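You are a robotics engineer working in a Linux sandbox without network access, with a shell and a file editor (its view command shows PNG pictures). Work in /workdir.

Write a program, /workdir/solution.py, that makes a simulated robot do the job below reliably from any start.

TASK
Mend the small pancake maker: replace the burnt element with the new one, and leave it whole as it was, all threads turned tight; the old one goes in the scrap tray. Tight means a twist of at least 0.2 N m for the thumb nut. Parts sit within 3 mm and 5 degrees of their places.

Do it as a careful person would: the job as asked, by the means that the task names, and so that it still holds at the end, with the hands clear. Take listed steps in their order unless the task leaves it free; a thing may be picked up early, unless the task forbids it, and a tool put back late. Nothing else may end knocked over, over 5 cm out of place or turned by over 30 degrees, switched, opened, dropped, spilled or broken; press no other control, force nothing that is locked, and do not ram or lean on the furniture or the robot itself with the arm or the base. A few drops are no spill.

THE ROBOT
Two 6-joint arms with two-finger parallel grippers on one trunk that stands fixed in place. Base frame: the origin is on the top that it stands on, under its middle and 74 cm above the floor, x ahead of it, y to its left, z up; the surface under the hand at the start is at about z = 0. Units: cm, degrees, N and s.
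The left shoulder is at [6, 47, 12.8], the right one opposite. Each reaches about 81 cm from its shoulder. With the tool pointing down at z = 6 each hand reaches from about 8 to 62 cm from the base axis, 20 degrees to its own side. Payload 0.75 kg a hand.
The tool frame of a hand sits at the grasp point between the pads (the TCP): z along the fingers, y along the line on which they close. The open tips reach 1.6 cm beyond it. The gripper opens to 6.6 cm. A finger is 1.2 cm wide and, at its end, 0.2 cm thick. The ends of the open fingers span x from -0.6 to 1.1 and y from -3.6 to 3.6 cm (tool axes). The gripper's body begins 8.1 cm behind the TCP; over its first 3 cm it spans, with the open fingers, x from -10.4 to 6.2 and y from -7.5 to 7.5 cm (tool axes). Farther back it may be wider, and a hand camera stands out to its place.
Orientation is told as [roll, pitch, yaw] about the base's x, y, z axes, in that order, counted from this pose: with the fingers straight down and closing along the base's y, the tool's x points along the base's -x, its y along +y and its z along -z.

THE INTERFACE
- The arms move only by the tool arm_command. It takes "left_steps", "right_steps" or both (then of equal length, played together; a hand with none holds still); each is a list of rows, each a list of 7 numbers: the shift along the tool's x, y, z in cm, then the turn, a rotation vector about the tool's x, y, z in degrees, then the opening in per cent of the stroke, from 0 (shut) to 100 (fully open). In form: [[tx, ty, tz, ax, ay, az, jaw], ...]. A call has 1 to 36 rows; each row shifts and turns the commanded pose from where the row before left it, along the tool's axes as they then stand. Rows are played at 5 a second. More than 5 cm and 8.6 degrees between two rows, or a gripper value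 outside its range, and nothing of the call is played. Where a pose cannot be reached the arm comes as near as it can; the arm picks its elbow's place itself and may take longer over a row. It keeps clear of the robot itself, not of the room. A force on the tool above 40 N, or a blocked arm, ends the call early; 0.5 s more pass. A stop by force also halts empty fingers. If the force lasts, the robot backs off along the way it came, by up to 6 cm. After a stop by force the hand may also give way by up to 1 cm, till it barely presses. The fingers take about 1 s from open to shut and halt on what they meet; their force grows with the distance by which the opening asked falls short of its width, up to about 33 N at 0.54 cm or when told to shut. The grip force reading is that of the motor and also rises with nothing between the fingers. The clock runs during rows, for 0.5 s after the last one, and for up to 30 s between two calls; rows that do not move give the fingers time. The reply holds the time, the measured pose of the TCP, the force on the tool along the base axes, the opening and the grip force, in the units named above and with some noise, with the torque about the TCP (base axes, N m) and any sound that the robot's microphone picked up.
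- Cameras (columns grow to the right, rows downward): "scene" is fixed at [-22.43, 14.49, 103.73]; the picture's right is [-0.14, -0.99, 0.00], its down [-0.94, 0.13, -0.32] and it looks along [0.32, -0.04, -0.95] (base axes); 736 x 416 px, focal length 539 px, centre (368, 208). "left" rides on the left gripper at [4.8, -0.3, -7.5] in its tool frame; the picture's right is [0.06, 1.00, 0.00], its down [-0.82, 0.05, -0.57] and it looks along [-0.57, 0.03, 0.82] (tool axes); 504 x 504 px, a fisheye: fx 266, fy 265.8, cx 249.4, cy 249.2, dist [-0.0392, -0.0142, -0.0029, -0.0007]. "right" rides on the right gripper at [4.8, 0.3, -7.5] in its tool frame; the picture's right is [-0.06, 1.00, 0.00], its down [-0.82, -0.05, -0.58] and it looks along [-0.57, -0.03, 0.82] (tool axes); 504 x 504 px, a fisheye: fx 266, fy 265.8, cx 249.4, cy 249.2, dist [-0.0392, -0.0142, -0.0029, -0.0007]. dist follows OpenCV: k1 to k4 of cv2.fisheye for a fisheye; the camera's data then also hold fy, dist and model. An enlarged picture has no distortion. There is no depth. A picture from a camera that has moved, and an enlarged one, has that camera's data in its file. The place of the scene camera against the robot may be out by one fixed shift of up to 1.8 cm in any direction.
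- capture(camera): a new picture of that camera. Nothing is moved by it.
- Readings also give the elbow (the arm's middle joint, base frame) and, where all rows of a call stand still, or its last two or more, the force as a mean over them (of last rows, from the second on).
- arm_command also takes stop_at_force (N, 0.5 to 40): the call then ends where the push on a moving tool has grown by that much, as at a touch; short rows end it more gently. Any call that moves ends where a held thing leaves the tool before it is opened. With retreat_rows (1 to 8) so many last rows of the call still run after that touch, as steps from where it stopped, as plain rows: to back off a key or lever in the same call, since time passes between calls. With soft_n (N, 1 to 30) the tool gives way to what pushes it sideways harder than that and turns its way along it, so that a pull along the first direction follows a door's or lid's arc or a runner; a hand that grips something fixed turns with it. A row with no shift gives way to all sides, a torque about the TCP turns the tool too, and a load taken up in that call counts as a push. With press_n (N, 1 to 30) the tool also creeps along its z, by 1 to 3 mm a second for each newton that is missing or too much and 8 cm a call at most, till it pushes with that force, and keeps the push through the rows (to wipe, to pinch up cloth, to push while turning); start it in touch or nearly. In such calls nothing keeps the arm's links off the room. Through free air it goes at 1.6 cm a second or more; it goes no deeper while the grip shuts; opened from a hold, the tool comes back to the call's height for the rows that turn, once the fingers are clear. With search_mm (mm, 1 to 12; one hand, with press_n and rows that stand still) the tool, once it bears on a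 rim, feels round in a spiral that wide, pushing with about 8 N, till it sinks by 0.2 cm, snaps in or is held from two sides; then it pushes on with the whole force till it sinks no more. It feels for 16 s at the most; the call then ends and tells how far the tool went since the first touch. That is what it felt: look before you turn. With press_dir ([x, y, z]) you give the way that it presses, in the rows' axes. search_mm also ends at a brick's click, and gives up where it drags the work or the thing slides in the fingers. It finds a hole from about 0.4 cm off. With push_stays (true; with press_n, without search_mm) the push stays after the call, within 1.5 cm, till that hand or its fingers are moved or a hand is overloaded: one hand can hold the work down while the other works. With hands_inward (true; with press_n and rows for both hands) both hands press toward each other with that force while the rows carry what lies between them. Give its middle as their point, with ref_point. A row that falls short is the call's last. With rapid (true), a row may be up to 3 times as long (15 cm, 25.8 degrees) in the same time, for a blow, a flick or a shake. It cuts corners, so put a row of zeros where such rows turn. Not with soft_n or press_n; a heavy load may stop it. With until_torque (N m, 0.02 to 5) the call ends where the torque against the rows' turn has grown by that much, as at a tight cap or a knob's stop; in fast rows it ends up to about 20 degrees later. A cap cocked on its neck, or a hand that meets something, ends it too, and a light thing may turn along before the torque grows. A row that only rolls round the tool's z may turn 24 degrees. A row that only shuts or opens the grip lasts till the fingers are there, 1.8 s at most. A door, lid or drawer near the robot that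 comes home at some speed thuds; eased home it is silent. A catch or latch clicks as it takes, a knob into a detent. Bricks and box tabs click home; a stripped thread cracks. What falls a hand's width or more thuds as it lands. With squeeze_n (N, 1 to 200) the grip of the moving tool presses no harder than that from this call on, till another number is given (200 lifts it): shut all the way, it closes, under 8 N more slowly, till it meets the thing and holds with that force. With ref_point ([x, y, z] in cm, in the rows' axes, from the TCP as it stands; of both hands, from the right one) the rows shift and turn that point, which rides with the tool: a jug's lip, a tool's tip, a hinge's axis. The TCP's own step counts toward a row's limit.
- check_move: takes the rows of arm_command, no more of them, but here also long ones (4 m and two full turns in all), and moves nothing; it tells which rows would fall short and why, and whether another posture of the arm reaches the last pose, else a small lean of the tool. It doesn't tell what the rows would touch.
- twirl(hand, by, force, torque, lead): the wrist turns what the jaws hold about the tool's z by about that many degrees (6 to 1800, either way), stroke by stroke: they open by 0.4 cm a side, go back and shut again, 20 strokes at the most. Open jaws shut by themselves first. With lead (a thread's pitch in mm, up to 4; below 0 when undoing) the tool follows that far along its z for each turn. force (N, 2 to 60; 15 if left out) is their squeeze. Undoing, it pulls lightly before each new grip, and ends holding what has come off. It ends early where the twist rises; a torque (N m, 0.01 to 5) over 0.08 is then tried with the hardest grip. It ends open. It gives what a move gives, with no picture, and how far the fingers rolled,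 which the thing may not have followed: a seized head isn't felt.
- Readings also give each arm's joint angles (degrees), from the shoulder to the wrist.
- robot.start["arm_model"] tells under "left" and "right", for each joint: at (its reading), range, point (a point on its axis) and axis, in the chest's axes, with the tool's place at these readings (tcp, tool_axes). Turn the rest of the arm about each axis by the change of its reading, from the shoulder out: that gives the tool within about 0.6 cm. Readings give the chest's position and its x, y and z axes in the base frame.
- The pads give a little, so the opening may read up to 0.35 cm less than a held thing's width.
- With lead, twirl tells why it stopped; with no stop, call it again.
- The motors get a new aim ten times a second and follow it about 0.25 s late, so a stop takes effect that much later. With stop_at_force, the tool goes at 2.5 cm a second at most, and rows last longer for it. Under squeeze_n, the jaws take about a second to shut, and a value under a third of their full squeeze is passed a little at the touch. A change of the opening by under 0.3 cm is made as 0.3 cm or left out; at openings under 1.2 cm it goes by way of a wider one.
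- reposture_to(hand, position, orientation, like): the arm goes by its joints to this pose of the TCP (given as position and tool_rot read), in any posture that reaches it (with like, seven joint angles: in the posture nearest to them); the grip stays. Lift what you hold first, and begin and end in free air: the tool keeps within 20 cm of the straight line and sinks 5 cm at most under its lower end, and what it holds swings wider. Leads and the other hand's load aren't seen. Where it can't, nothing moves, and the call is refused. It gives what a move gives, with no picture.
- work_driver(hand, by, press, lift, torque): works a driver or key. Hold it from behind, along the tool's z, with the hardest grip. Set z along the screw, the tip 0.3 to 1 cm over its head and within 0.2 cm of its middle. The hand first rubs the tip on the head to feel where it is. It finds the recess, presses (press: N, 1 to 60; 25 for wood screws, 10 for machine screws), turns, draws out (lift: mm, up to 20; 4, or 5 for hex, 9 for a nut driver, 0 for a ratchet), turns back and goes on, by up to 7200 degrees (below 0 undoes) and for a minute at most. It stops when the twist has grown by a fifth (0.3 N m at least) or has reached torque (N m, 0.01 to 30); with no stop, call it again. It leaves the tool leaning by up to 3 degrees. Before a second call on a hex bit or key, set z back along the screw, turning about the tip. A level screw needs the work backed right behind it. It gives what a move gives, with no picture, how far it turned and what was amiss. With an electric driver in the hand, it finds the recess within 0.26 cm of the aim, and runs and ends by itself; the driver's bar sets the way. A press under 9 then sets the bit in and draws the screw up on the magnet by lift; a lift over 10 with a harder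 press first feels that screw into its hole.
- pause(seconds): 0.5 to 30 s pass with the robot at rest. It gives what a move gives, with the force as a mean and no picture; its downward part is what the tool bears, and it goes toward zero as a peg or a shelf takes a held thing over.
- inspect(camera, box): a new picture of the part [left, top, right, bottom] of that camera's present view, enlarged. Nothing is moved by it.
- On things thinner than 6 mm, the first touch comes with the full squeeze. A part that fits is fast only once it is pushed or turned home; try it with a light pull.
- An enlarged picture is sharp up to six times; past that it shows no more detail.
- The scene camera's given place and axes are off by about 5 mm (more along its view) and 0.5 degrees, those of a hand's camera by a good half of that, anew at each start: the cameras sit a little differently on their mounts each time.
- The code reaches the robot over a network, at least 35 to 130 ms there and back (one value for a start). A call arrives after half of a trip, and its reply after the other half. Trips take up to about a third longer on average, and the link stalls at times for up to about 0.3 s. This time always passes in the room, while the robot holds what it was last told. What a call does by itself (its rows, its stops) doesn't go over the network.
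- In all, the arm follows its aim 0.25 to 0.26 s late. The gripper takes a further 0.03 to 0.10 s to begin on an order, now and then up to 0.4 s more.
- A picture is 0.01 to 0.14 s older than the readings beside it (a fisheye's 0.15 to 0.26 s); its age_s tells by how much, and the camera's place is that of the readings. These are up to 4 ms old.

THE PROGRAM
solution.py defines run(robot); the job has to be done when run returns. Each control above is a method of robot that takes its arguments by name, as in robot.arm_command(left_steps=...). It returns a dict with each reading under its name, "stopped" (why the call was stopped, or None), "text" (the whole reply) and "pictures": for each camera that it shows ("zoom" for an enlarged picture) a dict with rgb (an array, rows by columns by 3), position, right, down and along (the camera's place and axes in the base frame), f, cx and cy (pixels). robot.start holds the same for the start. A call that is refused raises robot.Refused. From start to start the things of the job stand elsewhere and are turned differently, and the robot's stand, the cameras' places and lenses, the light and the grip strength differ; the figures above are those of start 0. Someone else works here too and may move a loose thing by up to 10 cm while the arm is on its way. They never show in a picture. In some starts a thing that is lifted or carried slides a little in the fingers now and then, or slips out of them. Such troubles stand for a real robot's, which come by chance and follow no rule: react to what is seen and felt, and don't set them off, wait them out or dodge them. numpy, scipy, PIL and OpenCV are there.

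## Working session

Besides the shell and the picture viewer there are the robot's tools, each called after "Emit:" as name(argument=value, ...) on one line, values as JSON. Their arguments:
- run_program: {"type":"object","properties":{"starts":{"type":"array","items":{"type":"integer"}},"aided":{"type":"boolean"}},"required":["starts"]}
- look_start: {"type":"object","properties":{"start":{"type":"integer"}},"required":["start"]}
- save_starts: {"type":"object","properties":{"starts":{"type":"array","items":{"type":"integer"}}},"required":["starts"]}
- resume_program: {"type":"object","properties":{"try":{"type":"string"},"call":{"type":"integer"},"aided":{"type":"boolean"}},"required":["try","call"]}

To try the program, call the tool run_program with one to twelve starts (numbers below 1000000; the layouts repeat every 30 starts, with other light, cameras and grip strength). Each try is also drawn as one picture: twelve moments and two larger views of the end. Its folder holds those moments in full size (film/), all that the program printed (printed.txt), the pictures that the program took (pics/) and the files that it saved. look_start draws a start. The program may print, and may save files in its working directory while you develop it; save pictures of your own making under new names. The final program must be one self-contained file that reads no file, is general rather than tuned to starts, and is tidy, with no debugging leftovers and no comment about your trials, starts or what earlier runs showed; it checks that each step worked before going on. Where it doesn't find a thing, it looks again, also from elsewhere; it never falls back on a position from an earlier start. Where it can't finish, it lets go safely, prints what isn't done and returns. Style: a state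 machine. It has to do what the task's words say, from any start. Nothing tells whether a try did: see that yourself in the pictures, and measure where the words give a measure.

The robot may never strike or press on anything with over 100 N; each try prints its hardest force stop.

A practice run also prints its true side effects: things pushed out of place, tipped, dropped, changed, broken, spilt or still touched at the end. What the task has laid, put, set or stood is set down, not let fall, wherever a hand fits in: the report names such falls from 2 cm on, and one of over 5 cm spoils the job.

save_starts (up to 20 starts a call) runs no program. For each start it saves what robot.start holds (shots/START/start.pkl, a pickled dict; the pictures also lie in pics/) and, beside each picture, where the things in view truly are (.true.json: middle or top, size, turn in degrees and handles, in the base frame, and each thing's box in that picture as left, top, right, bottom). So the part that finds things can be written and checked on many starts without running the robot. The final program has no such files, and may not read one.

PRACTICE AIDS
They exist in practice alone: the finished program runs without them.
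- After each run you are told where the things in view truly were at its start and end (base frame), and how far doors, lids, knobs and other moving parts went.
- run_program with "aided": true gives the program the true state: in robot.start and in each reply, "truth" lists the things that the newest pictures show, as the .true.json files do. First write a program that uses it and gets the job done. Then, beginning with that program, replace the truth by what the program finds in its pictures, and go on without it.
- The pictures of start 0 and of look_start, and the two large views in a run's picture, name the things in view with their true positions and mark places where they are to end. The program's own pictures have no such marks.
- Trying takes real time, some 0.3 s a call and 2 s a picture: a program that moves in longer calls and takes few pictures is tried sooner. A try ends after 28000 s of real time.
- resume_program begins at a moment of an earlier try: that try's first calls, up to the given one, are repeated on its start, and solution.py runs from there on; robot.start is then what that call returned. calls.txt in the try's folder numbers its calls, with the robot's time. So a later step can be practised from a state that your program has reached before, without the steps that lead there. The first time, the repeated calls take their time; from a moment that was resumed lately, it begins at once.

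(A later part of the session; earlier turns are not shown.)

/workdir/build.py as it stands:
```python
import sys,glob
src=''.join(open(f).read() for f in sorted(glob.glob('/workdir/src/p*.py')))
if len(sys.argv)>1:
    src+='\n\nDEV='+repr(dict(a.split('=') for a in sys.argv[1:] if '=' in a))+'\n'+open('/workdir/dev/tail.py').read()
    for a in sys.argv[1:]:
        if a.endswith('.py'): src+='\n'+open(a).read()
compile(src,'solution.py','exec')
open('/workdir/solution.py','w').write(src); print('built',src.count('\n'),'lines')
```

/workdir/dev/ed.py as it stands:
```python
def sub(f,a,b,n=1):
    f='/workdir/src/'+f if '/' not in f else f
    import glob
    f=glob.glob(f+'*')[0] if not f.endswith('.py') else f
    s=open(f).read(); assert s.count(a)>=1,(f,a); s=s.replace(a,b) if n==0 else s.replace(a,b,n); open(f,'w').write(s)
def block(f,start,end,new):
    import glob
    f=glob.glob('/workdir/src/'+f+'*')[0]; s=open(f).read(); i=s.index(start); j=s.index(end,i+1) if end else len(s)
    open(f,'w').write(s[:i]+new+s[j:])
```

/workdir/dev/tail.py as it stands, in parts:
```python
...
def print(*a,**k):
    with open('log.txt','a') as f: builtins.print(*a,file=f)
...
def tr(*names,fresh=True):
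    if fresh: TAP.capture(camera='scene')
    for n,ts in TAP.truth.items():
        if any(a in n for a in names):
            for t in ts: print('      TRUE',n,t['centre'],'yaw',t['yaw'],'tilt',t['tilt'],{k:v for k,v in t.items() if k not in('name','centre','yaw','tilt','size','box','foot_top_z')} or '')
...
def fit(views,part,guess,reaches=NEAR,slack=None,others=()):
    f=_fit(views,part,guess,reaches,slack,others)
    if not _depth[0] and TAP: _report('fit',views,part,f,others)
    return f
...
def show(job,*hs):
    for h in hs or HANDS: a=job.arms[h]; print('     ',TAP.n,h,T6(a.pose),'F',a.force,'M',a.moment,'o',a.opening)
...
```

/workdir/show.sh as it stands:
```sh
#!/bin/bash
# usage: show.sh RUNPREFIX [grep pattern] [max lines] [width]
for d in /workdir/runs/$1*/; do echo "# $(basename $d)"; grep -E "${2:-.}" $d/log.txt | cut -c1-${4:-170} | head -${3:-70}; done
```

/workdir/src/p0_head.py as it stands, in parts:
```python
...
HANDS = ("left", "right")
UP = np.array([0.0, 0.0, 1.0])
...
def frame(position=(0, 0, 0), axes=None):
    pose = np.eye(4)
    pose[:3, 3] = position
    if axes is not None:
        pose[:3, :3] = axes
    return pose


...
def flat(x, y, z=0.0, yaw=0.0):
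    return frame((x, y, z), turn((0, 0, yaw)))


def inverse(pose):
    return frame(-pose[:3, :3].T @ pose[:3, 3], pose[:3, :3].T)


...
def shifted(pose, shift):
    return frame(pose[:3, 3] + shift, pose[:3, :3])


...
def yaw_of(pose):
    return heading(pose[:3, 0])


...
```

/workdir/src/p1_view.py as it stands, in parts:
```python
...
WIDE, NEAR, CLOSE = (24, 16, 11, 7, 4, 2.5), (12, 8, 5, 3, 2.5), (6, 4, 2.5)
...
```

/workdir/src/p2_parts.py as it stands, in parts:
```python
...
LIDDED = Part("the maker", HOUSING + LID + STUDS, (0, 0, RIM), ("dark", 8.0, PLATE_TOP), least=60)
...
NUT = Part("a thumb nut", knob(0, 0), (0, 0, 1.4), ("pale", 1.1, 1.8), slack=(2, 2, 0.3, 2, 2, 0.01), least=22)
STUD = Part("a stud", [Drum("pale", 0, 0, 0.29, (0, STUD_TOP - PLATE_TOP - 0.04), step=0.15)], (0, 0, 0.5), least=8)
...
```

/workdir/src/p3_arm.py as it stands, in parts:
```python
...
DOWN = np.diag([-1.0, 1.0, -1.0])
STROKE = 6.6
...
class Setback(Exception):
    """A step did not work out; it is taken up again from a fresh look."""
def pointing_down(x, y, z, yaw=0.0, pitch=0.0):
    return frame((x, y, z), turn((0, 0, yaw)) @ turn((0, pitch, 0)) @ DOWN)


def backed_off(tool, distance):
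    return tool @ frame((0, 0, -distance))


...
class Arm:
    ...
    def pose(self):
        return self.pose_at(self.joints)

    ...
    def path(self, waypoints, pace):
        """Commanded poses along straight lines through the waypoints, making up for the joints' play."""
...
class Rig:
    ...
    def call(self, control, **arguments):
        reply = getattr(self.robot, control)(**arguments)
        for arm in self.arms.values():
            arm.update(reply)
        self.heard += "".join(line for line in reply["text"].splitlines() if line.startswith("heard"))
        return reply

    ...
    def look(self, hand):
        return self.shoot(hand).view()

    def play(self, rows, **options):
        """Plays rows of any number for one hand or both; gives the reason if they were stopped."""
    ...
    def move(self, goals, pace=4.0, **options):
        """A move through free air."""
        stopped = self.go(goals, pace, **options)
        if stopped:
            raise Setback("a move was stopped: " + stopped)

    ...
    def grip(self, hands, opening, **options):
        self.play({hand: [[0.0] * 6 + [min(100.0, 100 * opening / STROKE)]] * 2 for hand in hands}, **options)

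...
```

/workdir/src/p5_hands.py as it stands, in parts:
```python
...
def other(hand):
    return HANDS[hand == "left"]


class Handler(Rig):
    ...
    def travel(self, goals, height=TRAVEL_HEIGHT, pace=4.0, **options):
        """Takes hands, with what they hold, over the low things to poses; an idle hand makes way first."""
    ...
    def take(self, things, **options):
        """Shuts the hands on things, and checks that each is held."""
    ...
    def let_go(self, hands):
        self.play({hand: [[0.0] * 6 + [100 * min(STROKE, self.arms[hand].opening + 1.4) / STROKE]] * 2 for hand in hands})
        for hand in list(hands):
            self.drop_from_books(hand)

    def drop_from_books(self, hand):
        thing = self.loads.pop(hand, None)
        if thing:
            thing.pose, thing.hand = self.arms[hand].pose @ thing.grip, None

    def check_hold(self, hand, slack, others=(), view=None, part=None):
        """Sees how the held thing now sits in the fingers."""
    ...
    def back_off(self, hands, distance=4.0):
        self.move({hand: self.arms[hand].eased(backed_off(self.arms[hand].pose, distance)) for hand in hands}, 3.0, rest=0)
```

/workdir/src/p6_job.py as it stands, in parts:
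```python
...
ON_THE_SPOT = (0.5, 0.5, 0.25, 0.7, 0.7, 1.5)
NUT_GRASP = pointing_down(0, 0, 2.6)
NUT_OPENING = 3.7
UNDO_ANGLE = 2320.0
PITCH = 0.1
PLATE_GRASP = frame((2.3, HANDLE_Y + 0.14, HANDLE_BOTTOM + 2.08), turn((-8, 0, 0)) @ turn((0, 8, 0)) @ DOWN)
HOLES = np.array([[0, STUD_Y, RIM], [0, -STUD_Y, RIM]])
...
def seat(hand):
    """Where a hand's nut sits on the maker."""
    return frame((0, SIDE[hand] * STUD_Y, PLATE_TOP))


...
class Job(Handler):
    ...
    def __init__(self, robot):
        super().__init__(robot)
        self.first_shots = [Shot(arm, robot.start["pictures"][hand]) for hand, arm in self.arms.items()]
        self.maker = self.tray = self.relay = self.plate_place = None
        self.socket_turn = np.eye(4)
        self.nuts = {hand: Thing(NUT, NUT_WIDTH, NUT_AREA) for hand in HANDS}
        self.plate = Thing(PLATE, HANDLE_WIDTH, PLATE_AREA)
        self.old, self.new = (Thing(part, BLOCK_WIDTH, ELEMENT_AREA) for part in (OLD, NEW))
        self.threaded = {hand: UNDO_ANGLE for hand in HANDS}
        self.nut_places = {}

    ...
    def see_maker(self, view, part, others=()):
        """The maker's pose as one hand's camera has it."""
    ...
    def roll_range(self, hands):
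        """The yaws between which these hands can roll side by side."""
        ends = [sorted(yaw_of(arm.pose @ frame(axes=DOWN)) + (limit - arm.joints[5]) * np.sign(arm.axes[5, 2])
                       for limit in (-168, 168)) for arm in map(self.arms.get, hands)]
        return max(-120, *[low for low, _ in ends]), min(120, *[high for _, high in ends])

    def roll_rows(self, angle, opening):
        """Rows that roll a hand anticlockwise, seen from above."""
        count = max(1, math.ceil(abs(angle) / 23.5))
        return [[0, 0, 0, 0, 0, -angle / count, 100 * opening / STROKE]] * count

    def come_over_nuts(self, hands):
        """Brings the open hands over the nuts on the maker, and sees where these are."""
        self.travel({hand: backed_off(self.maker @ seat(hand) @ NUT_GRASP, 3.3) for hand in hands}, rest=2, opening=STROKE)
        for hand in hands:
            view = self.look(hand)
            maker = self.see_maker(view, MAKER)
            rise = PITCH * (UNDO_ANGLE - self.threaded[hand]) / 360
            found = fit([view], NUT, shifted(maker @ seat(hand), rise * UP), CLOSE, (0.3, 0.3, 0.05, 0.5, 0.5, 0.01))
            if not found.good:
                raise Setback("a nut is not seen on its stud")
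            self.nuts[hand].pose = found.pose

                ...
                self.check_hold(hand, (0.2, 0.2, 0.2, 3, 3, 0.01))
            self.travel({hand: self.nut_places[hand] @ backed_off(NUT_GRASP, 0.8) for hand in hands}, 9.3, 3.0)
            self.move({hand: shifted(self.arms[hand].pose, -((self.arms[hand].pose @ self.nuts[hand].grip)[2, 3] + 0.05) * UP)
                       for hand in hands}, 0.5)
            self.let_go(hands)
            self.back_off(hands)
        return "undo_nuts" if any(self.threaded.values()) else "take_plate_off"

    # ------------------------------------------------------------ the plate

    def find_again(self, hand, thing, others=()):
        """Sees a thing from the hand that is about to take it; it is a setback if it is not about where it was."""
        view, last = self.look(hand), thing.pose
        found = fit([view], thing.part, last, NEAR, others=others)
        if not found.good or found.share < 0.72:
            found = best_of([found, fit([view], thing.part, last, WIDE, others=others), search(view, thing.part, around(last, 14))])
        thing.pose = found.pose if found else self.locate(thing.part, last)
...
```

Emit:
resume_program(try="036_start18", call=221, aided=true)

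```text
start 18: the program ran to its end; ended at 427 s after 57 calls; force stops 0; side effects: pm housing was pushed out of place; pm plate is still touched; pm nut1 is still touched; picture: runs/038_start18/film.png
truly, at the start (base frame, cm): well plate middle [27.0, 11.0, 4.2], turned -90.0 degrees; new element middle [6.7, -22.5, 1.5], turned -59.0 degrees; thumb nut middle [27.0, 21.4, 6.0], turned -90.0 degrees; thumb nut middle [27.0, 0.6, 6.0], turned -90.0 degrees; scrap tray top [37.0, -16.5, 0.4], turned -90.0 degrees; leaflet middle [51.8, 19.7, 13.3], turned -84.0 degrees; scrap tray middle [37.0, -16.5, 1.8], turned -90.0 degrees; card insert middle [20.0, -16.0, 1.4], turned -90.0 degrees; small pancake maker middle [26.8, 11.0, 2.9], turned -90.0 degrees
truly, at the end (base frame, cm): well plate middle [19.8, 5.8, 4.2], turned -50.0 degrees; thumb nut middle [13.3, 13.8, 6.2], turned 78.0 degrees; thumb nut middle [26.5, -2.3, 6.1], turned -76.0 degrees; burnt element middle [37.2, -16.7, 1.9], turned 90.0 degrees; scrap tray top [37.0, -16.5, 0.4], turned -90.0 degrees; small pancake maker middle [19.7, 5.6, 2.9], turned -51.0 degrees; card insert middle [20.0, -16.0, 1.4], turned -90.0 degrees; scrap tray middle [37.0, -16.5, 1.8], turned -90.0 degrees; leaflet middle [51.8, 19.7, 13.3], turned -84.0 degrees
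END 278
```

```bash
cd /workdir && ./show.sh 038 '.' 110 220
```

```text
# 038_start18
resumed /workdir/runs/036_start18/ck_221_fit_nuts.pkl
== fit_nuts at call 221 t 333
   [222 336.0] arm_command 9 {} l:[31.29, 35.29, 6.6] F[-0.2, 0.1, 1.7] M[0.0, 0.07, 0.02] o6.6 r:[32.93, -0.68, 6.88] F[1.4, 1.5, 1.3] M[-0.06, -0.02, -0.01] o6.6  
   (223) fit NUT: [30.86 35.13 -0.05  1.62 -0.22 -0.  ] mid [30.85 35.09  1.35] share 0.98 n 62
   (224) fit NUT: [32.45 -0.95 -0.   -0.19 -0.18  0.  ] mid [32.45 -0.95  1.4 ] share 0.94 n 60
      TRUE thumb nut [31.1, 35.0, 1.1] yaw -163.0 tilt 0 
      TRUE thumb nut [32.9, -1.1, 1.1] yaw 176.0 tilt 0 
   [226 337.8] arm_command 4 {} l:[31.32, 35.22, 4.59] F[-0.5, 0.0, 2.3] M[0.04, 0.11, 0.03] o4.19 r:[32.83, -0.64, 4.96] F[0.8, 1.0, 2.0] M[-0.08, 0.05, -0.05] o4.19  
   [227 339.8] arm_command 7 {} l:[31.2, 35.22, 2.19] F[0.6, 0.4, 1.6] M[0.01, 0.07, 0.05] o4.19 r:[32.68, -0.61, 2.46] F[0.1, 1.3, 0.7] M[-0.09, 0.02, 0.02] o4.19  
      227 left [30.83 35.11  2.55 -0.13 -0.22 -0.1 ] F [0.6 0.4 1.6] M [0.01 0.07 0.05] o 4.19
      227 right [32.3  -0.9   2.54 -0.02  0.34  0.16] F [0.1 1.3 0.7] M [-0.09  0.02  0.02] o 4.19
   [228 341.2] arm_command 2 {'squeeze_n': 200} l:[31.13, 35.24, 2.07] F[1.9, -0.6, 3.0] M[-0.01, 0.04, 0.02] o2.33 r:[32.69, -0.61, 2.31] F[1.9, 2.8, 6.7] M[-0.12, 0.02, -0.01] o2.45  
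   [229 344.7] arm_command 14 {} l:[29.67, 21.27, 9.02] F[-2.0, 2.1, -1.1] M[-0.05, -0.09, -0.04] o2.33 r:[28.9, 0.74, 9.03] F[3.2, 6.4, 0.6] M[-0.06, 0.03, 0.01] o2.45  
grip [ -0.1    0.     2.48   0.78 179.8   -2.59]
   (230) fit NUT: [29.26 21.33  6.97  1.88 -0.15 -0.08] mid [29.25 21.28  8.36] share 0.86 n 30
grip [ -0.12   0.06   2.45   0.78 179.83  -2.6 ]
   (230) fit LIDDED: [26.61 11.05  0.01  0.28  0.03 -1.47] mid [26.61 11.03  4.49] share 0.84 n 182
   (230) fit STUD: [26.8  21.5   4.96  0.28  0.03 -1.47] mid [26.8  21.5   5.46] share 0.68 n 21
stud [26.8  21.5   4.96] model [26.88 21.42  4.96]
grip [ -0.15  -0.06   2.39   0.08 179.59   0.55]
   (231) fit NUT: [28.67  0.35  6.69 -0.79 -0.6  -0.97] mid [28.65  0.37  8.09] share 0.94 n 34
grip [ -0.16  -0.05   2.45   0.08 179.58   0.59]
   (231) fit LIDDED: [26.59 11.    0.02  0.01 -0.22 -1.47] mid [26.58 11.    4.5 ] share 0.68 n 147
   (231) fit STUD: [26.34  0.69  4.91  0.01 -0.22 -1.47] mid [26.34  0.69  5.41] share 0.97 n 28
stud [26.34  0.69  4.91] model [26.31  0.6   4.91]
      TRUE thumb nut [29.4, 21.1, 8.1] yaw -163.0 tilt 0 
      TRUE thumb nut [29.1, 0.2, 7.8] yaw 174.0 tilt 0 
      TRUE small pancake maker [26.7, 10.9, 2.9] yaw -90.0 tilt 0 
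   [233 348.1] arm_command 10 {} l:[27.24, 21.4, 8.63] F[2.4, -2.7, -0.1] M[0.06, 0.04, 0.01] o2.33 r:[26.69, 0.99, 8.76] F[1.8, 4.3, -0.7] M[0.01, -0.06, 0.0] o2.45  
 z 1.5 [ 0.   -0.02  1.6 ] [ 0.11 -0.07  1.49] [np.float64(-0.1), np.float64(-0.7)]
   [234 349.5] arm_command 4 {} l:[27.21, 21.46, 8.15] F[-0.2, 0.2, 2.0] M[0.09, -0.02, -0.01] o2.33 r:[26.62, 1.04, 8.69] F[0.8, 1.1, 1.3] M[-0.06, 0.05, -0.03] o2.45  
 z 1.2 [-0.03  0.04  1.12] [ 0.06 -0.03  1.42] [np.float64(2.0), np.float64(1.3)]
   [235 351.1] arm_command 5 {} l:[27.22, 21.47, 8.02] F[-0.5, -0.1, 2.2] M[0.06, 0.02, -0.01] o2.33 r:[26.52, 1.16, 8.37] F[0.9, 1.0, 1.1] M[-0.07, -0.02, -0.02] o2.45  
 z 0.95 [-0.02  0.05  0.99] [-0.04  0.12  1.1 ] [np.float64(2.2), np.float64(1.1)]
   [236 352.7] arm_command 5 {} l:[27.24, 21.46, 7.67] F[1.0, -0.3, 0.7] M[0.09, 0.0, 0.05] o2.33 r:[26.53, 1.1, 8.11] F[-0.7, 0.1, 5.0] M[-0.07, -0.01, -0.01] o2.45  
 z 0.7 [0.01 0.04 0.64] [-0.03  0.04  0.84] [np.float64(0.7), np.float64(5.0)]
   [237 354.3] arm_command 5 {} l:[27.26, 21.47, 7.53] F[0.0, 1.6, 8.6] M[-0.13, 0.0, 0.01] o2.33 r:[26.53, 1.16, 8.11] F[-0.1, 0.3, 10.1] M[-0.12, -0.01, -0.02] o2.45  
 z 0.4 [0.03 0.05 0.5 ] [-0.05  0.13  0.84] [np.float64(8.6), np.float64(10.1)]
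      TRUE thumb nut [27.0, 21.3, 6.6] yaw -162.0 tilt 0 
      TRUE thumb nut [26.8, 0.7, 6.9] yaw 175.0 tilt 1 
-99.06050955563593 116.40096558328115
   [239 355.4] arm_command 2 {} l:[27.26, 21.47, 7.52] F[-0.1, 1.0, 8.2] M[-0.11, -0.05, -0.01] o2.33 r:[26.54, 1.16, 8.12] F[0.1, 0.1, 10.7] M[-0.1, -0.03, 0.03] o2.45  
   [240 357.1] arm_command 5 {} l:[27.3, 21.49, 7.5] F[0.3, 1.9, 7.3] M[0.11, 0.3, 0.0] o2.33 r:[26.81, 1.11, 7.79] F[-0.5, -0.1, 5.5] M[0.02, -0.06, 0.06] o2.45  
      240 left [ 26.75  21.52   7.88   0.01  -0.03 -98.18] F [0.3 1.9 7.3] M [0.11 0.3  0.  ] o 2.33
      240 right [ 26.43   0.79   7.89   0.14   0.51 -99.2 ] F [-0.5 -0.1  5.5] M [ 0.02 -0.06  0.06] o 2.45
   [241 360.3] arm_command 12 {} l:[27.09, 21.39, 7.24] F[0.1, 0.1, 0.5] M[0.04, -0.02, 0.03] o3.72 r:[26.62, 0.97, 7.25] F[-1.0, -0.2, 0.9] M[0.01, -0.04, 0.02] o3.66  
total 99.06050955563593
      TRUE thumb nut [27.0, 21.3, 6.6] yaw 101.0 tilt 0 
      TRUE thumb nut [26.9, 0.5, 6.6] yaw 74.0 tilt 0 
   [243 361.6] arm_command 2 {} l:[27.28, 21.47, 7.23] F[2.3, -0.5, 2.6] M[0.0, 0.11, -0.01] o2.36 r:[26.78, 0.89, 7.23] F[0.6, -0.4, -0.4] M[0.11, -0.03, 0.01] o2.48  
   [244 364.2] arm_command 10 {} l:[27.25, 21.43, 7.18] F[2.4, 0.1, -0.4] M[-0.15, -0.24, 0.02] o2.33 r:[26.74, 1.07, 7.21] F[0.1, 1.1, 0.1] M[0.13, -0.13, 0.03] o2.48  
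      244 left [ 26.71  21.46   7.57   0.12   0.22 -98.06] F [ 2.4  0.1 -0.4] M [-0.15 -0.24  0.02] o 2.33
      244 right [ 26.36   0.75   7.31  -0.28   0.32 -99.01] F [0.1 1.1 0.1] M [ 0.13 -0.13  0.03] o 2.48
   [245 367.4] arm_command 12 {} l:[27.14, 21.43, 7.14] F[-0.1, 1.1, 0.2] M[0.03, 0.03, -0.04] o3.75 r:[26.63, 0.92, 7.1] F[1.6, 0.6, 1.0] M[-0.06, 0.02, -0.02] o3.69  
total 314.521984694553
      TRUE thumb nut [26.9, 21.3, 6.5] yaw -115.0 tilt 0 
      TRUE thumb nut [26.8, 0.5, 6.5] yaw -147.0 tilt 0 
   [247 369.1] arm_command 2 {} l:[27.23, 21.51, 7.13] F[0.0, 0.2, 2.2] M[0.06, -0.02, -0.01] o2.45 r:[26.75, 0.93, 7.1] F[1.1, 2.2, 2.0] M[-0.02, 0.06, -0.02] o2.48  
   [248 371.7] arm_command 10 {} l:[27.22, 21.33, 7.09] F[1.2, -1.1, 0.4] M[-0.06, -0.13, -0.01] o2.45 r:[26.64, 0.98, 7.05] F[1.0, 0.2, 0.0] M[0.12, -0.07, 0.03] o2.45  
      248 left [ 26.68  21.36   7.48   0.03  -0.04 -98.55] F [ 1.2 -1.1  0.4] M [-0.06 -0.13 -0.01] o 2.45
      248 right [ 26.26   0.66   7.15  -0.71   0.13 -98.9 ] F [1.  0.2 0. ] M [ 0.12 -0.07  0.03] o 2.45
   [249 374.9] arm_command 12 {} l:[27.15, 21.46, 7.07] F[0.3, 0.1, 0.0] M[0.05, 0.03, 0.02] o3.66 r:[26.54, 0.88, 6.92] F[-0.3, -0.2, 0.2] M[-0.03, 0.07, 0.0] o3.66  
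total 529.9834598334701
      TRUE thumb nut [26.9, 21.2, 6.5] yaw 30.0 tilt 0 
      TRUE thumb nut [26.7, 0.4, 6.5] yaw -2.0 tilt 0 
   [251 376.3] arm_command 2 {} l:[27.21, 21.47, 7.07] F[0.4, 0.1, 3.2] M[0.09, 0.01, 0.01] o2.48 r:[26.61, 0.86, 6.94] F[-1.8, -1.5, 0.4] M[0.11, -0.04, 0.02] o2.33  
   [252 378.9] arm_command 10 {} l:[27.09, 21.26, 7.0] F[0.7, -0.8, -0.2] M[-0.08, -0.3, 0.06] o2.48 r:[26.58, 1.0, 6.88] F[0.7, 0.1, 0.8] M[0.08, -0.02, 0.02] o2.33  
      252 left [ 26.55  21.3    7.39   0.04   0.14 -98.44] F [ 0.7 -0.8 -0.2] M [-0.08 -0.3   0.06] o 2.48
      252 right [ 26.2    0.68   6.98  -0.71   0.12 -98.81] F [0.7 0.1 0.8] M [ 0.08 -0.02  0.02] o 2.33
   [253 382.1] arm_command 12 {} l:[27.13, 21.43, 6.97] F[-0.3, -0.2, 0.1] M[-0.03, -0.04, 0.0] o3.69 r:[26.56, 0.9, 6.76] F[0.8, 2.4, 0.5] M[-0.07, 0.05, -0.04] o3.72  
total 745.4449349723872
      TRUE thumb nut [26.8, 21.2, 6.4] yaw 175.0 tilt 0 
      TRUE thumb nut [26.6, 0.4, 6.4] yaw 144.0 tilt 0 
   [255 383.6] arm_command 2 {} l:[27.1, 21.41, 6.96] F[-0.3, -0.3, 3.2] M[0.07, -0.03, 0.01] o2.39 r:[26.57, 0.92, 6.75] F[0.2, 1.0, 1.1] M[0.0, 0.01, -0.06] o2.33  
   [256 386.3] arm_command 10 {} l:[27.13, 21.43, 6.92] F[2.0, -1.8, -0.1] M[0.07, -0.04, 0.03] o2.36 r:[26.54, 0.92, 6.72] F[0.5, 1.0, 0.5] M[0.07, 0.18, 0.06] o2.33  
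      256 left [ 26.59  21.46   7.31  -0.09   0.46 -98.43] F [ 2.  -1.8 -0.1] M [ 0.07 -0.04  0.03] o 2.36
      256 right [ 26.16   0.6    6.82  -0.96   0.06 -99.21] F [0.5 1.  0.5] M [0.07 0.18 0.06] o 2.33
   [257 389.5] arm_command 12 {} l:[27.11, 21.41, 6.9] F[1.0, -0.8, 1.3] M[0.0, 0.04, 0.08] o3.66 r:[26.52, 0.89, 6.74] F[-0.2, -3.4, 0.6] M[0.09, 0.0, 0.01] o3.72  
total 960.9064101113042
      TRUE thumb nut [26.8, 21.2, 6.3] yaw -37.0 tilt 0 
      TRUE thumb nut [26.6, 0.4, 6.3] yaw -72.0 tilt 0 
   [259 390.8] arm_command 2 {} l:[27.11, 21.41, 6.9] F[0.6, 0.9, 1.3] M[0.04, -0.11, 0.02] o2.33 r:[26.57, 0.93, 6.74] F[1.2, 3.4, 4.4] M[-0.12, 0.04, 0.04] o2.45  
   [260 393.4] arm_command 10 {} l:[27.08, 21.38, 6.85] F[0.0, -1.3, 0.1] M[-0.06, -0.08, 0.07] o2.33 r:[26.57, 0.92, 6.68] F[0.2, -1.1, 0.1] M[0.07, -0.02, 0.05] o2.42  
      260 left [ 26.54  21.41   7.24  -0.09   0.47 -98.33] F [ 0.  -1.3  0.1] M [-0.06 -0.08  0.07] o 2.33
      260 right [ 26.19   0.6    6.78  -0.95   0.07 -98.71] F [ 0.2 -1.1  0.1] M [ 0.07 -0.02  0.05] o 2.42
   [261 396.7] arm_command 12 {} l:[27.12, 21.41, 6.83] F[0.9, -0.9, 0.3] M[0.03, 0.06, 0.01] o3.72 r:[26.68, 0.86, 6.71] F[-1.1, -2.2, -0.2] M[0.07, -0.02, 0.01] o3.72  
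total 1176.3678852502212
      TRUE thumb nut [26.8, 21.2, 6.3] yaw 107.0 tilt 0 
      TRUE thumb nut [26.6, 0.4, 6.3] yaw 72.0 tilt 0 
   [263 398.1] arm_command 2 {} l:[27.1, 21.41, 6.82] F[-0.4, 0.7, 3.6] M[0.05, 0.0, -0.02] o2.45 r:[26.64, 0.83, 6.71] F[-1.7, -4.7, -0.4] M[0.13, -0.05, 0.0] o2.48  
   [264 400.7] arm_command 10 {} l:[27.1, 21.38, 6.78] F[0.7, -2.7, -0.3] M[0.0, -0.09, 0.05] o2.45 r:[26.53, 1.08, 6.64] F[1.6, 5.4, 0.4] M[0.06, 0.01, 0.0] o2.48  
      264 left [ 26.56  21.41   7.17  -0.08   0.46 -98.52] F [ 0.7 -2.7 -0.3] M [ 0.   -0.09  0.05] o 2.45
      264 right [ 26.15   0.76   6.74  -0.69   0.28 -98.92] F [1.6 5.4 0.4] M [0.06 0.01 0.  ] o 2.48
   [265 404.0] arm_command 12 {} l:[27.13, 21.47, 6.74] F[0.5, 0.2, 1.0] M[-0.05, -0.03, 0.01] o3.75 r:[26.68, 0.89, 6.59] F[-0.7, 0.5, -0.1] M[0.01, -0.01, -0.04] o3.66  
total 1391.8293603891384
      TRUE thumb nut [26.8, 21.2, 6.2] yaw -109.0 tilt 0 
      TRUE thumb nut [26.6, 0.4, 6.2] yaw -143.0 tilt 0 
   [267 405.2] arm_command 2 {} l:[27.09, 21.45, 6.74] F[-0.6, -1.0, -0.1] M[0.0, -0.03, -0.05] o2.48 r:[26.59, 0.84, 6.61] F[-1.3, -3.9, -0.1] M[0.01, -0.03, 0.02] o2.39  
   [268 407.8] arm_command 10 {} l:[27.02, 21.35, 6.66] F[0.8, -1.4, -0.6] M[-0.14, -0.22, 0.05] o2.48 r:[26.5, 1.08, 6.61] F[1.5, 4.3, 0.8] M[0.06, -0.01, 0.04] o2.39  
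      268 left [ 26.48  21.38   7.05   0.     0.55 -98.22] F [ 0.8 -1.4 -0.6] M [-0.14 -0.22  0.05] o 2.48
      268 right [ 26.12   0.76   6.71  -0.67   0.45 -98.52] F [1.5 4.3 0.8] M [ 0.06 -0.01  0.04] o 2.39
   [269 411.0] arm_command 12 {} l:[27.1, 21.39, 6.65] F[0.8, -0.9, 0.5] M[-0.05, -0.06, 0.03] o3.69 r:[26.55, 1.03, 6.7] F[1.0, 1.4, 0.5] M[0.0, -0.02, 0.02] o3.69  
total 1607.2908355280556
      TRUE thumb nut [13.1, 13.8, 6.2] yaw 79.0 tilt 0 
      TRUE thumb nut [26.6, -2.0, 6.2] yaw 64.0 tilt 0 
   [271 412.6] arm_command 2 {} l:[27.09, 21.4, 6.64] F[0.8, -0.3, 0.5] M[-0.02, -0.03, 0.01] o0.0 r:[26.34, 1.17, 6.7] F[0.2, 1.8, 1.6] M[-0.04, -0.02, -0.05] o0.0  
   [272 415.2] arm_command 10 {} l:[27.06, 21.43, 6.63] F[1.2, -0.7, 1.4] M[0.09, 0.01, -0.05] o0.0 r:[26.97, 0.84, 6.62] F[0.5, 0.6, 1.1] M[0.01, -0.05, -0.02] o0.0  
      272 left [ 26.52  21.46   7.02   0.03   0.68 -98.81] F [ 1.2 -0.7  1.4] M [ 0.09  0.01 -0.05] o 0.0
      272 right [ 26.59   0.52   6.72  -0.57  -0.06 -99.33] F [0.5 0.6 1.1] M [ 0.01 -0.05 -0.02] o 0.0
   [273 419.0] arm_command 12 {} l:[27.09, 21.49, 6.63] F[-0.1, 0.0, 0.1] M[0.02, 0.05, 0.01] o3.69 r:[26.69, 0.9, 6.7] F[-1.0, -2.4, 0.8] M[0.06, 0.07, -0.04] o3.69  
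```

```bash
cd /workdir && cat > /tmp/e.py <<'EOF'
import sys; sys.path.insert(0,'dev')
from ed import *
sub('p6','''NUT_GRASP = pointing_down(0, 0, 2.6)
NUT_OPENING = 3.7
UNDO_ANGLE = 2320.0
PITCH = 0.1
''','''NUT_GRASP = pointing_down(0, 0, 2.75)
NUT_OPENING, NUT_TRAVEL = 3.7, 9.5
THREAD, THREAD_MARGIN, PITCH = 2160.0, 260.0, 0.1
NUT_TORQUE = 0.35
''')
sub('p6','self.threaded = {hand: UNDO_ANGLE for hand in HANDS}','self.threaded = {hand: THREAD for hand in HANDS}\n        self.on_stud, self.tight = set(HANDS), set()')
block('p6','    def come_over_nuts','    # ------------------------------------------------------------ the plate','''    def nut_on_stud(self, hand, maker):
        return maker @ seat(hand) @ frame((0, 0, PITCH * (THREAD - max(0.0, self.threaded[hand])) / 360))

    def see_nuts(self, hands):
        """Brings the open hands over the nuts on the maker; gives each nut's height over its seat."""
        self.travel({hand: backed_off(self.maker @ seat(hand) @ NUT_GRASP, 3.3) for hand in hands}, rest=2, opening=STROKE)
        heights = {}
        for hand in hands:
            view = self.look(hand)
            maker = self.see_maker(view, LIDDED, [(NUT, self.nut_on_stud(own, self.maker)) for own in self.on_stud])
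            found = fit([view], NUT, self.nut_on_stud(hand, maker), CLOSE, (0.15, 0.15, 0.3, 0.5, 0.5, 0.01))
            if not found.good:
                raise Setback("a nut is not seen on its stud")
            self.nuts[hand].pose = flat(*found.pose[:3, 3])
            heights[hand] = (inverse(maker @ seat(hand)) @ found.pose)[2, 3]
        print("nut heights", heights, self.threaded); tr("nut")
        return heights

    def reach_for_nuts(self, hands, yaw=0.0):
        """Lowers the open fingers round the nuts."""
        grasps = {hand: self.nuts[hand].pose @ flat(0, 0, 0, yaw) @ NUT_GRASP for hand in hands}
        self.move({hand: backed_off(grasp, 2.4) for hand, grasp in grasps.items()}, 3.0, opening=NUT_OPENING + 0.5)
        self.move({hand: backed_off(grasp, 0.8) for hand, grasp in grasps.items()}, 0.8)
        self.move(grasps, 0.4, opening=NUT_OPENING); show(self, *hands)
        return grasps

    def spin_nuts(self, hands, total):
        """Turns the nuts on their studs by an angle, anticlockwise if positive, stroke by stroke; ends holding them."""
        self.see_nuts(hands)
        low, high = self.roll_range(hands)
        grasps = self.reach_for_nuts(hands, low if total > 0 else high)
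        count = math.ceil(abs(total) / (high - low))
        angle, jaw = total / count, 100 * NUT_OPENING / STROKE
        for stroke in range(1, count + 1):
            rows = {hand: self.roll_rows(angle, 0) for hand in hands}
            for hand in hands if stroke < count else ():
                goal = shifted(grasps[hand], PITCH * angle * stroke / 360 * UP)
                correction = 0.6 * (inverse(self.arms[hand].pose) @ goal)[:3, 3]
                rows[hand] += [[0] * 6 + [jaw]] + self.roll_rows(-angle, NUT_OPENING)
                rows[hand][-1] = [*correction, *rows[hand][-1][3:]]
            self.take({hand: self.nuts[hand] for hand in hands}, squeeze_n=200)
            stopped = self.play(rows); show(self, *hands)
            for hand in hands:
                self.threaded[hand] -= angle
                self.drop_from_books(hand)
            if stopped:
                raise Setback("a stroke was stopped: " + stopped)

    def undo_nuts(self):
        """Unscrews the nuts, lifts them a little and sees that they have come off."""
        hands = [hand for hand in HANDS if hand in self.on_stud]
        self.spin_nuts(hands, max(180.0, *[self.threaded[hand] + THREAD_MARGIN for hand in hands]))
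        for hand in hands:
            self.nuts[hand].pose = self.arms[hand].pose @ inverse(NUT_GRASP)
        self.take({hand: self.nuts[hand] for hand in hands})
        starts = {hand: self.arms[hand].pose for hand in hands}
        self.move({hand: pointing_down(*starts[hand][:3, 3] + 1.2 * UP, yaw_of(starts[hand] @ frame(axes=DOWN))) for hand in hands}, 0.4, rest=2)
        return "park_nuts"

    def park_nuts(self):
        """Stands the nuts that are in the hands on the table."""
        hands = [hand for hand in HANDS if hand in self.loads]
        empty = [hand for hand in HANDS if hand not in self.loads]
        if empty:
            self.back_off(empty)
        if hands:
            self.move({hand: pointing_down(*self.arms[hand].pose[:2, 3], NUT_TRAVEL) for hand in hands}, 3.0, rest=2)
            for hand in hands:
                self.check_hold(hand, (0.2, 0.2, 0.2, 3, 3, 0.01))
                self.on_stud.discard(hand)
            self.travel({hand: self.nut_places[hand] @ backed_off(NUT_GRASP, 0.8) for hand in hands}, NUT_TRAVEL, 3.0)
            self.move({hand: shifted(self.arms[hand].pose, -((self.arms[hand].pose @ self.nuts[hand].grip)[2, 3] + 0.05) * UP)
                       for hand in hands}, 0.5)
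            self.let_go(hands)
            self.back_off(hands)
        return "undo_nuts" if self.on_stud else "take_plate_off"

    def fetch_nuts(self, hands):
        self.travel({hand: flat(*self.nuts[hand].pose[:2, 3]) @ backed_off(NUT_GRASP, 4.5) for hand in hands}, rest=2, opening=STROKE)
        for hand in hands:
            self.nuts[hand].pose = flat(*self.nuts[hand].pose[:2, 3])
            self.find_again(hand, self.nuts[hand])
            self.nuts[hand].pose = flat(*self.nuts[hand].pose[:3, 3])
        self.reach_for_nuts(hands)
        self.take({hand: self.nuts[hand] for hand in hands}, squeeze_n=200)

    def set_nuts_on(self):
        """Brings the nuts to the studs, rolls them to and fro under a light push till they sink, and starts them."""
        hands = [hand for hand in HANDS if hand not in self.on_stud]
        if any(hand not in self.loads for hand in hands):
            self.fetch_nuts([hand for hand in hands if hand not in self.loads])
        self.travel({hand: self.maker @ seat(hand) @ frame((2.2, 0, 0)) @ backed_off(NUT_GRASP, 1.9) for hand in hands},
                    NUT_TRAVEL, 3.0, rest=2)
        studs = {}
        for hand in hands:
            view = self.check_hold(hand, (0.2, 0.2, 0.15, 0.5, 0.5, 0.01))
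            others = [(NUT, view.tool @ self.nuts[hand].grip)]
            guess = self.see_maker(view, LIDDED, others) @ seat(hand)
            found = fit([view], STUD, guess, CLOSE, (0.15, 0.15, 0.02, 0.1, 0.1, 0.01), others)
            studs[hand] = (found.pose if found.good else guess)[:3, 3]

        def offset(hand):
            return (self.arms[hand].pose @ self.nuts[hand].grip)[:3, 3] - studs[hand]

        for height in (1.5, 1.15, 0.8, 0.35):
            self.move({hand: pointing_down(*studs[hand] + height * UP - DOWN @ self.nuts[hand].grip[:3, 3]) for hand in hands}, 0.4, rest=2)
            print("down", height, *[offset(hand) for hand in hands], [float(self.arms[hand].force[2]) for hand in hands])
        tr("nut")
        low, high = self.roll_range(hands)
        for angle in (high, low - high):
            stopped = self.play({hand: self.roll_rows(angle, 0) for hand in hands})
            print("rolled", *[offset(hand) for hand in hands], [float(self.arms[hand].force[2]) for hand in hands]); tr("nut")
        sunk = [hand for hand in hands if offset(hand)[2] < 0.7]
        self.move({hand: shifted(self.arms[hand].pose, (0.05 if hand in sunk else 1.2) * UP) for hand in hands}, 0.5)
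        for hand in sunk:
            self.on_stud.add(hand)
            self.threaded[hand] = high - low
        if sunk:
            self.let_go(sunk)
            self.back_off(sunk, 3.0)
        if stopped or sunk != hands:
            raise Setback("a nut does not go onto its stud")
        return "run_nuts_down"

    def run_nuts_down(self):
        """Turns both nuts down to within a turn of their seats."""
        left = THREAD - THREAD_MARGIN / 2 - max(self.threaded.values())
        if left > 90:
            self.spin_nuts(HANDS, -left)
        return "tighten_nuts"

    def tighten_nuts(self):
        """Tightens one nut at a time, while the other hand holds the maker still by the other one."""
        for hand in HANDS:
            self.grip([other(hand)], 0)
            self.call("twirl", hand=hand, by=720, lead=1, torque=NUT_TORQUE); show(self); tr("nut", "maker")
        return "check"

''')
EOF
python3 /tmp/e.py; cat > /tmp/t.py <<'EOF'
def dev_fit_nuts(self):
    self.on_stud,self.tight=set(),set()
    return 'set_nuts_on'
def dev_check(self): raise Halt
EOF
python3 build.py ck=36:fit_nuts /tmp/t.py; sed -i 's/if DEV.get(.v.) or r.get/if DEV.get("v")=="1" or r.get/' dev/tail.py
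```

```text
built 1677 lines
```

Emit:
resume_program(try="036_start18", call=221, aided=true)

```text
start 18: the program ran to its end; ended at 393 s after 42 calls; force stops 0; side effects: none; picture: runs/039_start18/film.png
truly, at the start (base frame, cm): well plate middle [27.0, 11.0, 4.2], turned -90.0 degrees; new element middle [6.7, -22.5, 1.5], turned -59.0 degrees; thumb nut middle [27.0, 21.4, 6.0], turned -90.0 degrees; thumb nut middle [27.0, 0.6, 6.0], turned -90.0 degrees; scrap tray top [37.0, -16.5, 0.4], turned -90.0 degrees; leaflet middle [51.8, 19.7, 13.3], turned -84.0 degrees; scrap tray middle [37.0, -16.5, 1.8], turned -90.0 degrees; card insert middle [20.0, -16.0, 1.4], turned -90.0 degrees; small pancake maker middle [26.8, 11.0, 2.9], turned -90.0 degrees
truly, at the end (base frame, cm): well plate middle [26.8, 12.0, 4.2], turned -82.0 degrees; thumb nut middle [25.3, 22.3, 6.6], turned -168.0 degrees; thumb nut middle [28.3, 1.8, 6.6], turned 173.0 degrees; burnt element middle [37.2, -16.7, 1.9], turned 90.0 degrees; scrap tray top [37.0, -16.5, 0.4], turned -90.0 degrees; card insert middle [20.0, -16.0, 1.4], turned -90.0 degrees; small pancake maker middle [26.6, 12.0, 2.9], turned -82.0 degrees; scrap tray middle [37.0, -16.5, 1.8], turned -90.0 degrees; leaflet middle [51.8, 19.7, 13.3], turned -84.0 degrees
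^^^^^^^^^^^^^^^^^
  File "solution.py", line 753, in move
    stopped = self.go(goals, pace, **options)
  File "solution.py", line 1668, in go
    st=_go(s,goals,pace,rest,opening,**o)
  File "solution.py", line 744, in go
    stopped = self.play(rows, **options)
  File "solution.py", line 721, in play
    count = max(len(own) for own in rows.values())
ValueError: max() iterable argument is empty

END 263
```

```bash
cd /workdir && ./show.sh 039 '.' 110 330 | grep -v '(2.*fit'
```

```text
# 039_start18
resumed /workdir/runs/036_start18/ck_221_fit_nuts.pkl
== fit_nuts at call 221 t 333
== set_nuts_on at call 221 t 333
      227 left [30.75 34.92  2.7  -0.24  0.1   0.08] F [-0.5 -0.1  1.3] M [ 0.08  0.08 -0.02] o 3.69
      227 right [32.33 -0.91  2.62 -0.14  0.24 -0.14] F [0.9 1.3 1.1] M [-0.06  0.    0.03] o 3.69
down 1.5 [ 0.01 -0.02  1.57] [ 0.25 -0.05  1.59] [-0.6, -0.6]
down 1.15 [-0.09 -0.06  1.13] [ 0.05 -0.02  1.27] [1.4, 0.2]
down 0.8 [0.11 0.11 0.82] [0.   0.08 1.09] [1.7, 1.9]
down 0.35 [ 0.04 -0.01  0.5 ] [-0.12  0.14  0.83] [11.5, 13.0]
      TRUE thumb nut [27.0, 21.3, 6.6] yaw -162.0 tilt 0 
      TRUE thumb nut [26.7, 0.6, 6.9] yaw 176.0 tilt 1 
   [237 356.0] arm_command 5 {} l:[26.83, 20.26, 7.69] F[2.3, -2.1, -2.5] M[0.03, 0.0, 0.0] o0.0 r:[26.72, 1.08, 8.29] F[0.8, 1.7, 3.7] M[-0.03, 0.01, 0.02] o2.48 stopped in row 5 (left hand): the held thing left the tool; the commanded pose is now the  
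rolled [-0.58 -1.07  0.57] [-0.09  0.23  0.82] [-2.5, 3.7]
      TRUE thumb nut [25.9, 21.9, 6.6] yaw -163.0 tilt 0 
      TRUE thumb nut [26.8, 0.7, 6.9] yaw -69.0 tilt 1 
rolled [-1.3  -1.99  0.61] [-0.13  0.02  0.84] [1.2, 0.9]
      TRUE thumb nut [26.0, 22.0, 6.6] yaw -157.0 tilt 0 
      TRUE thumb nut [26.8, 0.5, 6.9] yaw 77.0 tilt 1 
set_nuts_on: a nut does not go onto its stud
== set_nuts_on at call 245 t 365
   (248) search LIDDED: none
down 1.5 [-0.06  0.3   1.47] [-0.1]
down 1.15 [-0.01 -0.26  0.89] [-0.3]
down 0.8 [-0.07  0.09  1.09] [-0.2]
down 0.35 [ 0.03 -0.03  0.58] [10.6]
      TRUE thumb nut [26.0, 22.0, 6.6] yaw -172.0 tilt 0 
      TRUE thumb nut [27.4, 1.3, 6.6] yaw 176.0 tilt 0 
rolled [ 1.7  -1.11  0.4 ] [8.4]
      TRUE thumb nut [25.3, 22.3, 6.6] yaw -168.0 tilt 0 
      TRUE thumb nut [28.3, 1.8, 6.6] yaw 171.0 tilt 0 
   [256 383.4] arm_command 10 {} r:[29.3, 0.65, 7.87] F[1.1, 0.1, 1.9] M[0.0, -0.02, 0.05] o0.0 stopped in row 1 (right hand): the held thing left the tool; the commanded pose is now the 
rolled [ 1.94 -1.07  0.4 ] [1.9]
      TRUE thumb nut [25.3, 22.3, 6.6] yaw -168.0 tilt 0 
      TRUE thumb nut [28.3, 1.8, 6.6] yaw 173.0 tilt 0 
set_nuts_on: a nut does not go onto its stud
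== set_nuts_on at call 262 t 389
Traceback (most recent call last):
  File "solution.py", line 1661, in run
    try: job.run(DEV.get('state',state))
         ~~~~~~~^^^^^^^^^^^^^^^^^^^^^^^^
  File "solution.py", line 1067, in run
    state = self.step(state)
  File "solution.py", line 1647, in step
    nxt=_step(job,state)
  File "solution.py", line 1076, in step
    return getattr(self, state)()
           ~~~~~~~~~~~~~~~~~~~~^^
  File "solution.py", line 1290, in set_nuts_on
    self.travel({hand: self.maker @ seat(hand) @ frame((2.2, 0, 0)) @ backed_off(NUT_GRASP, 1.9) for hand in hands},
    ~~~~~~~~~~~^^^^^^^^^^^^^^^^^^^^^^^^^^^^^^^^^^^^^^^^^^^^^^^^^^^^^^^^^^^^^^^^^^^^^^^^^^^^^^^^^^^^^^^^^^^^^^^^^^^^^
  File "solution.py", line 928, in travel
    self.move(routes, pace, **options)
    ~~~~~~~~~^^^^^^^^^^^^^^^^^^^^^^^^^
  File "solution.py", line 753, in move
    stopped = self.go(goals, pace, **options)
  File "solution.py", line 1668, in go
    st=_go(s,goals,pace,rest,opening,**o)
  File "solution.py", line 744, in go
    stopped = self.play(rows, **options)
  File "solution.py", line 721, in play
    count = max(len(own) for own in rows.values())
ValueError: max() iterable argument is empty
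END call 263 t 393.4 real 102
```

```bash
cd /workdir && ./show.sh 032 'stopped|== (undo|park|take)|TRUE thumb|undo_nuts:' 18 200 | head -90; ls runs | head -50 | tr '\n' ' '
```

```text
# 032_start0
# 032_start11
# 032_start14
# 032_start2
# 032_start25
# 032_start3
# 032_start5
# 032_start7
002_start1 004_start6 005_start6 006_start18 007_start18 008_start18 009_start18 010_start18 011_start18 012_start18 013_start18 014_start18 015_start18 016_start18 017_start18 018_start18 019_start18 020_start18 021_start18 022_start0 022_start11 022_start18 022_start2 022_start3 022_start5 022_start7 022_start9 023_start18 024_start18 025_start18 026_start18 027_start18 028_start18 029_start18 030_start18 031_start18 032_start0 032_start11 032_start14 032_start2 032_start25 032_start3 032_start5 032_start7 033_start18 034_start18 035_start18 036_start18 037_start18 038_start18 grep: /workdir/runs/032_start0//log.txt: No such file or directory
grep: /workdir/runs/032_start11//log.txt: No such file or directory
grep: /workdir/runs/032_start14//log.txt: No such file or directory
grep: /workdir/runs/032_start2//log.txt: No such file or directory
grep: /workdir/runs/032_start25//log.txt: No such file or directory
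grep: /workdir/runs/032_start3//log.txt: No such file or directory
grep: /workdir/runs/032_start5//log.txt: No such file or directory
grep: /workdir/runs/032_start7//log.txt: No such file or directory
```

```bash
cd /workdir && ls runs/039_start18/fits | tail -30 | tr '\n' ' '; ls runs/039_start18/pics | tr '\n' ' '; sed -n 1,60p runs/039_start18/calls.txt | tail -5
```

```text
223_001_NUT.jpg 224_002_NUT.jpg 230_003_NUT.jpg 230_004_LIDDED.jpg 230_005_STUD.jpg 231_006_NUT.jpg 231_007_LIDDED.jpg 231_008_STUD.jpg 248_009_NUT.jpg 248_010_LIDDED.jpg 248_011_LIDDED.jpg 248_012_STUD.jpg 264_scene.json 264_scene.png 266_left.json 266_left.png 267_right.json 267_right.png 273_left.json 273_left.png 274_right.json 274_right.png 280_scene.json 280_scene.png 282_scene.json 282_scene.png 284_scene.json 284_scene.png 292_right.json 292_right.png 298_scene.json 298_scene.png 300_scene.json 300_scene.png 302_scene.json 302_scene.png 56 114.4 s arm_command
57 115.8 s arm_command
58 117.0 s arm_command
59 118.0 s arm_command
60 118.0 s capture
```

```bash
cd /workdir && for s in 0 11 2; do echo "# $s"; grep -E 'stopped|== (undo|park|take)|TRUE thumb|undo_nuts:' runs/032_start$s/printed.txt | cut -c1-260 | head -14; done; for r in 008 009 010 011 012 013; do echo "# $r"; grep -E 'thumb|twirl' runs/${r}_start18/printed.txt | cut -c1-200 | tail -6; done
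```

```text
# 0
== undo_nuts at call 16 t 15
   [50 109.6] arm_command 5 {'stop_at_force': 8} l:[26.91, 21.51, 8.54] F[-1.1, 1.3, 0.1] M[0.02, -0.04, 0.06] o2.31 stopped in row 5 (left hand): the force on the tool changed by as much as was asked; the c 
   [53 113.6] arm_command 5 {'stop_at_force': 8} r:[26.84, 0.5, 8.58] F[-1.1, -2.6, -0.3] M[-0.03, 0.02, -0.02] o2.31 stopped in row 3 (right hand): the force on the tool changed by as much as was asked; the  
== park_nuts at call 55 t 116
== undo_nuts at call 56 t 118
== park_nuts at call 71 t 143
== take_plate_off at call 78 t 153
# 11
== undo_nuts at call 16 t 14
   [55 114.9] arm_command 5 {'stop_at_force': 8} r:[16.42, 0.7, 7.31] F[-0.4, 1.8, 2.3] M[-0.18, 0.0, 0.04] o2.42 stopped in row 2 (right hand): the force on the tool changed by as much as was asked; the  
== park_nuts at call 57 t 117
== undo_nuts at call 65 t 132
== park_nuts at call 77 t 154
== take_plate_off at call 84 t 165
# 2
== undo_nuts at call 16 t 14
   [51 108.3] arm_command 5 {'stop_at_force': 8} r:[31.61, -4.54, 8.46] F[0.2, -1.5, -3.2] M[0.07, -0.01, -0.01] o2.3 stopped in row 5 (right hand): the force on the tool changed by as much as was asked; the  
== park_nuts at call 53 t 111
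== undo_nuts at call 61 t 125
== park_nuts at call 75 t 148
== take_plate_off at call 82 t 159
# 008
   truth thumb nut [27.8, 20.9, 6.0] -94.0 0 [2.6, 2.6, 2.2]
   truth thumb nut [27.0, 0.0, 10.2] -33.0 2 [2.6, 2.6, 2.2]
   truth thumb nut [27.8, 20.9, 6.0] -94.0 0 [2.6, 2.6, 2.2]
   truth thumb nut [14.2, -3.7, 1.1] -34.0 1 [2.6, 2.6, 2.2]
   truth thumb nut [27.8, 20.9, 6.0] -94.0 0 [2.6, 2.6, 2.2]
   truth thumb nut [14.2, -3.7, 1.1] -34.0 0 [2.6, 2.6, 2.2]
# 009
   truth thumb nut [26.7, 20.9, 6.5] -81.0 0 [2.6, 2.6, 2.2]
   truth thumb nut [26.4, 0.1, 6.5] -170.0 0 [2.6, 2.6, 2.2]
   truth thumb nut [26.1, 21.0, 9.5] 144.0 1 [2.6, 2.6, 2.2]
   truth thumb nut [26.2, 0.2, 9.4] 56.0 1 [2.6, 2.6, 2.2]
   truth thumb nut [30.0, 17.8, 6.6] 96.0 0 [2.6, 2.6, 2.2]
   truth thumb nut [21.1, -1.0, 6.5] -11.0 0 [2.6, 2.6, 2.2]
# 010
   truth thumb nut [26.4, 0.1, 6.6] -80.0 0 [2.6, 2.6, 2.2]
   truth thumb nut [26.8, 21.0, 6.7] -126.0 4 [2.6, 2.6, 2.2]
   truth thumb nut [26.5, 0.1, 6.7] 143.0 6 [2.6, 2.6, 2.2]
   truth thumb nut [26.7, 20.9, 10.3] -127.0 5 [2.6, 2.6, 2.2]
   truth thumb nut [26.6, 0.0, 9.8] 143.0 7 [2.6, 2.6, 2.2]
   truth thumb nut [16.1, -4.6, 1.1] 22.0 0 [2.6, 2.6, 2.2]
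# 011
# 012
# 013
```

```bash
cd /workdir && grep -n "" runs/039_start18/calls.txt | sed -n 232,239p; cat > /tmp/x.py <<'EOF'
import numpy as np
def run(robot):
    def tr(tag,r=None):
        t=robot.capture(camera='scene')['truth']
        n=[(x['centre'],x['yaw'],x['tilt']) for x in t if 'centre' in x and ('nut' in x['name'] and x['centre'][1]>10 or 'maker' in x['name'])]
        print(tag,n,*( [r['left_position'],r['left_tool_rot'][2],r['left_ft_force'],r['left_moment'][2],r['left_opening'],(r['stopped'] or '')[:50]] if r else []))
    def go(tag,rows,**k):
        tr(tag,robot.arm_command(left_steps=rows+[[0]*6+[rows[-1][6]]],**k))
    robot.arm_command(right_steps=[[0,0,-1,0,0,0,0]]*3)
    tr('start',robot.start)
    go('ccw pressed',[[0,0,0,0,0,-5,0]]*3)
    go('back',[[0,0,0,0,0,5,0]]*3)
    go('up .35',[[0,0,-.35,0,0,0,0]])
    go('ccw light',[[0,0,0,0,0,-5,0]]*3)
    go('back',[[0,0,0,0,0,5,0]]*3)
    for i in range(4): go('up .3',[[0,0,-.3,0,0,0,0]])
    for i in range(3): go('ccw pulled',[[0,0,0,0,0,-5,0]]*3)
    for i in range(3): go('up .3',[[0,0,-.3,0,0,0,0]])
EOF
cp /tmp/x.py solution.py
```

```text
232:232 348.8 s arm_command
233:233 350.4 s arm_command
234:234 352.0 s arm_command
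235:235 353.6 s arm_command
236:236 353.8 s capture
237:237 356.0 s arm_command
238:238 356.1 s capture
239:239 358.9 s arm_command
```

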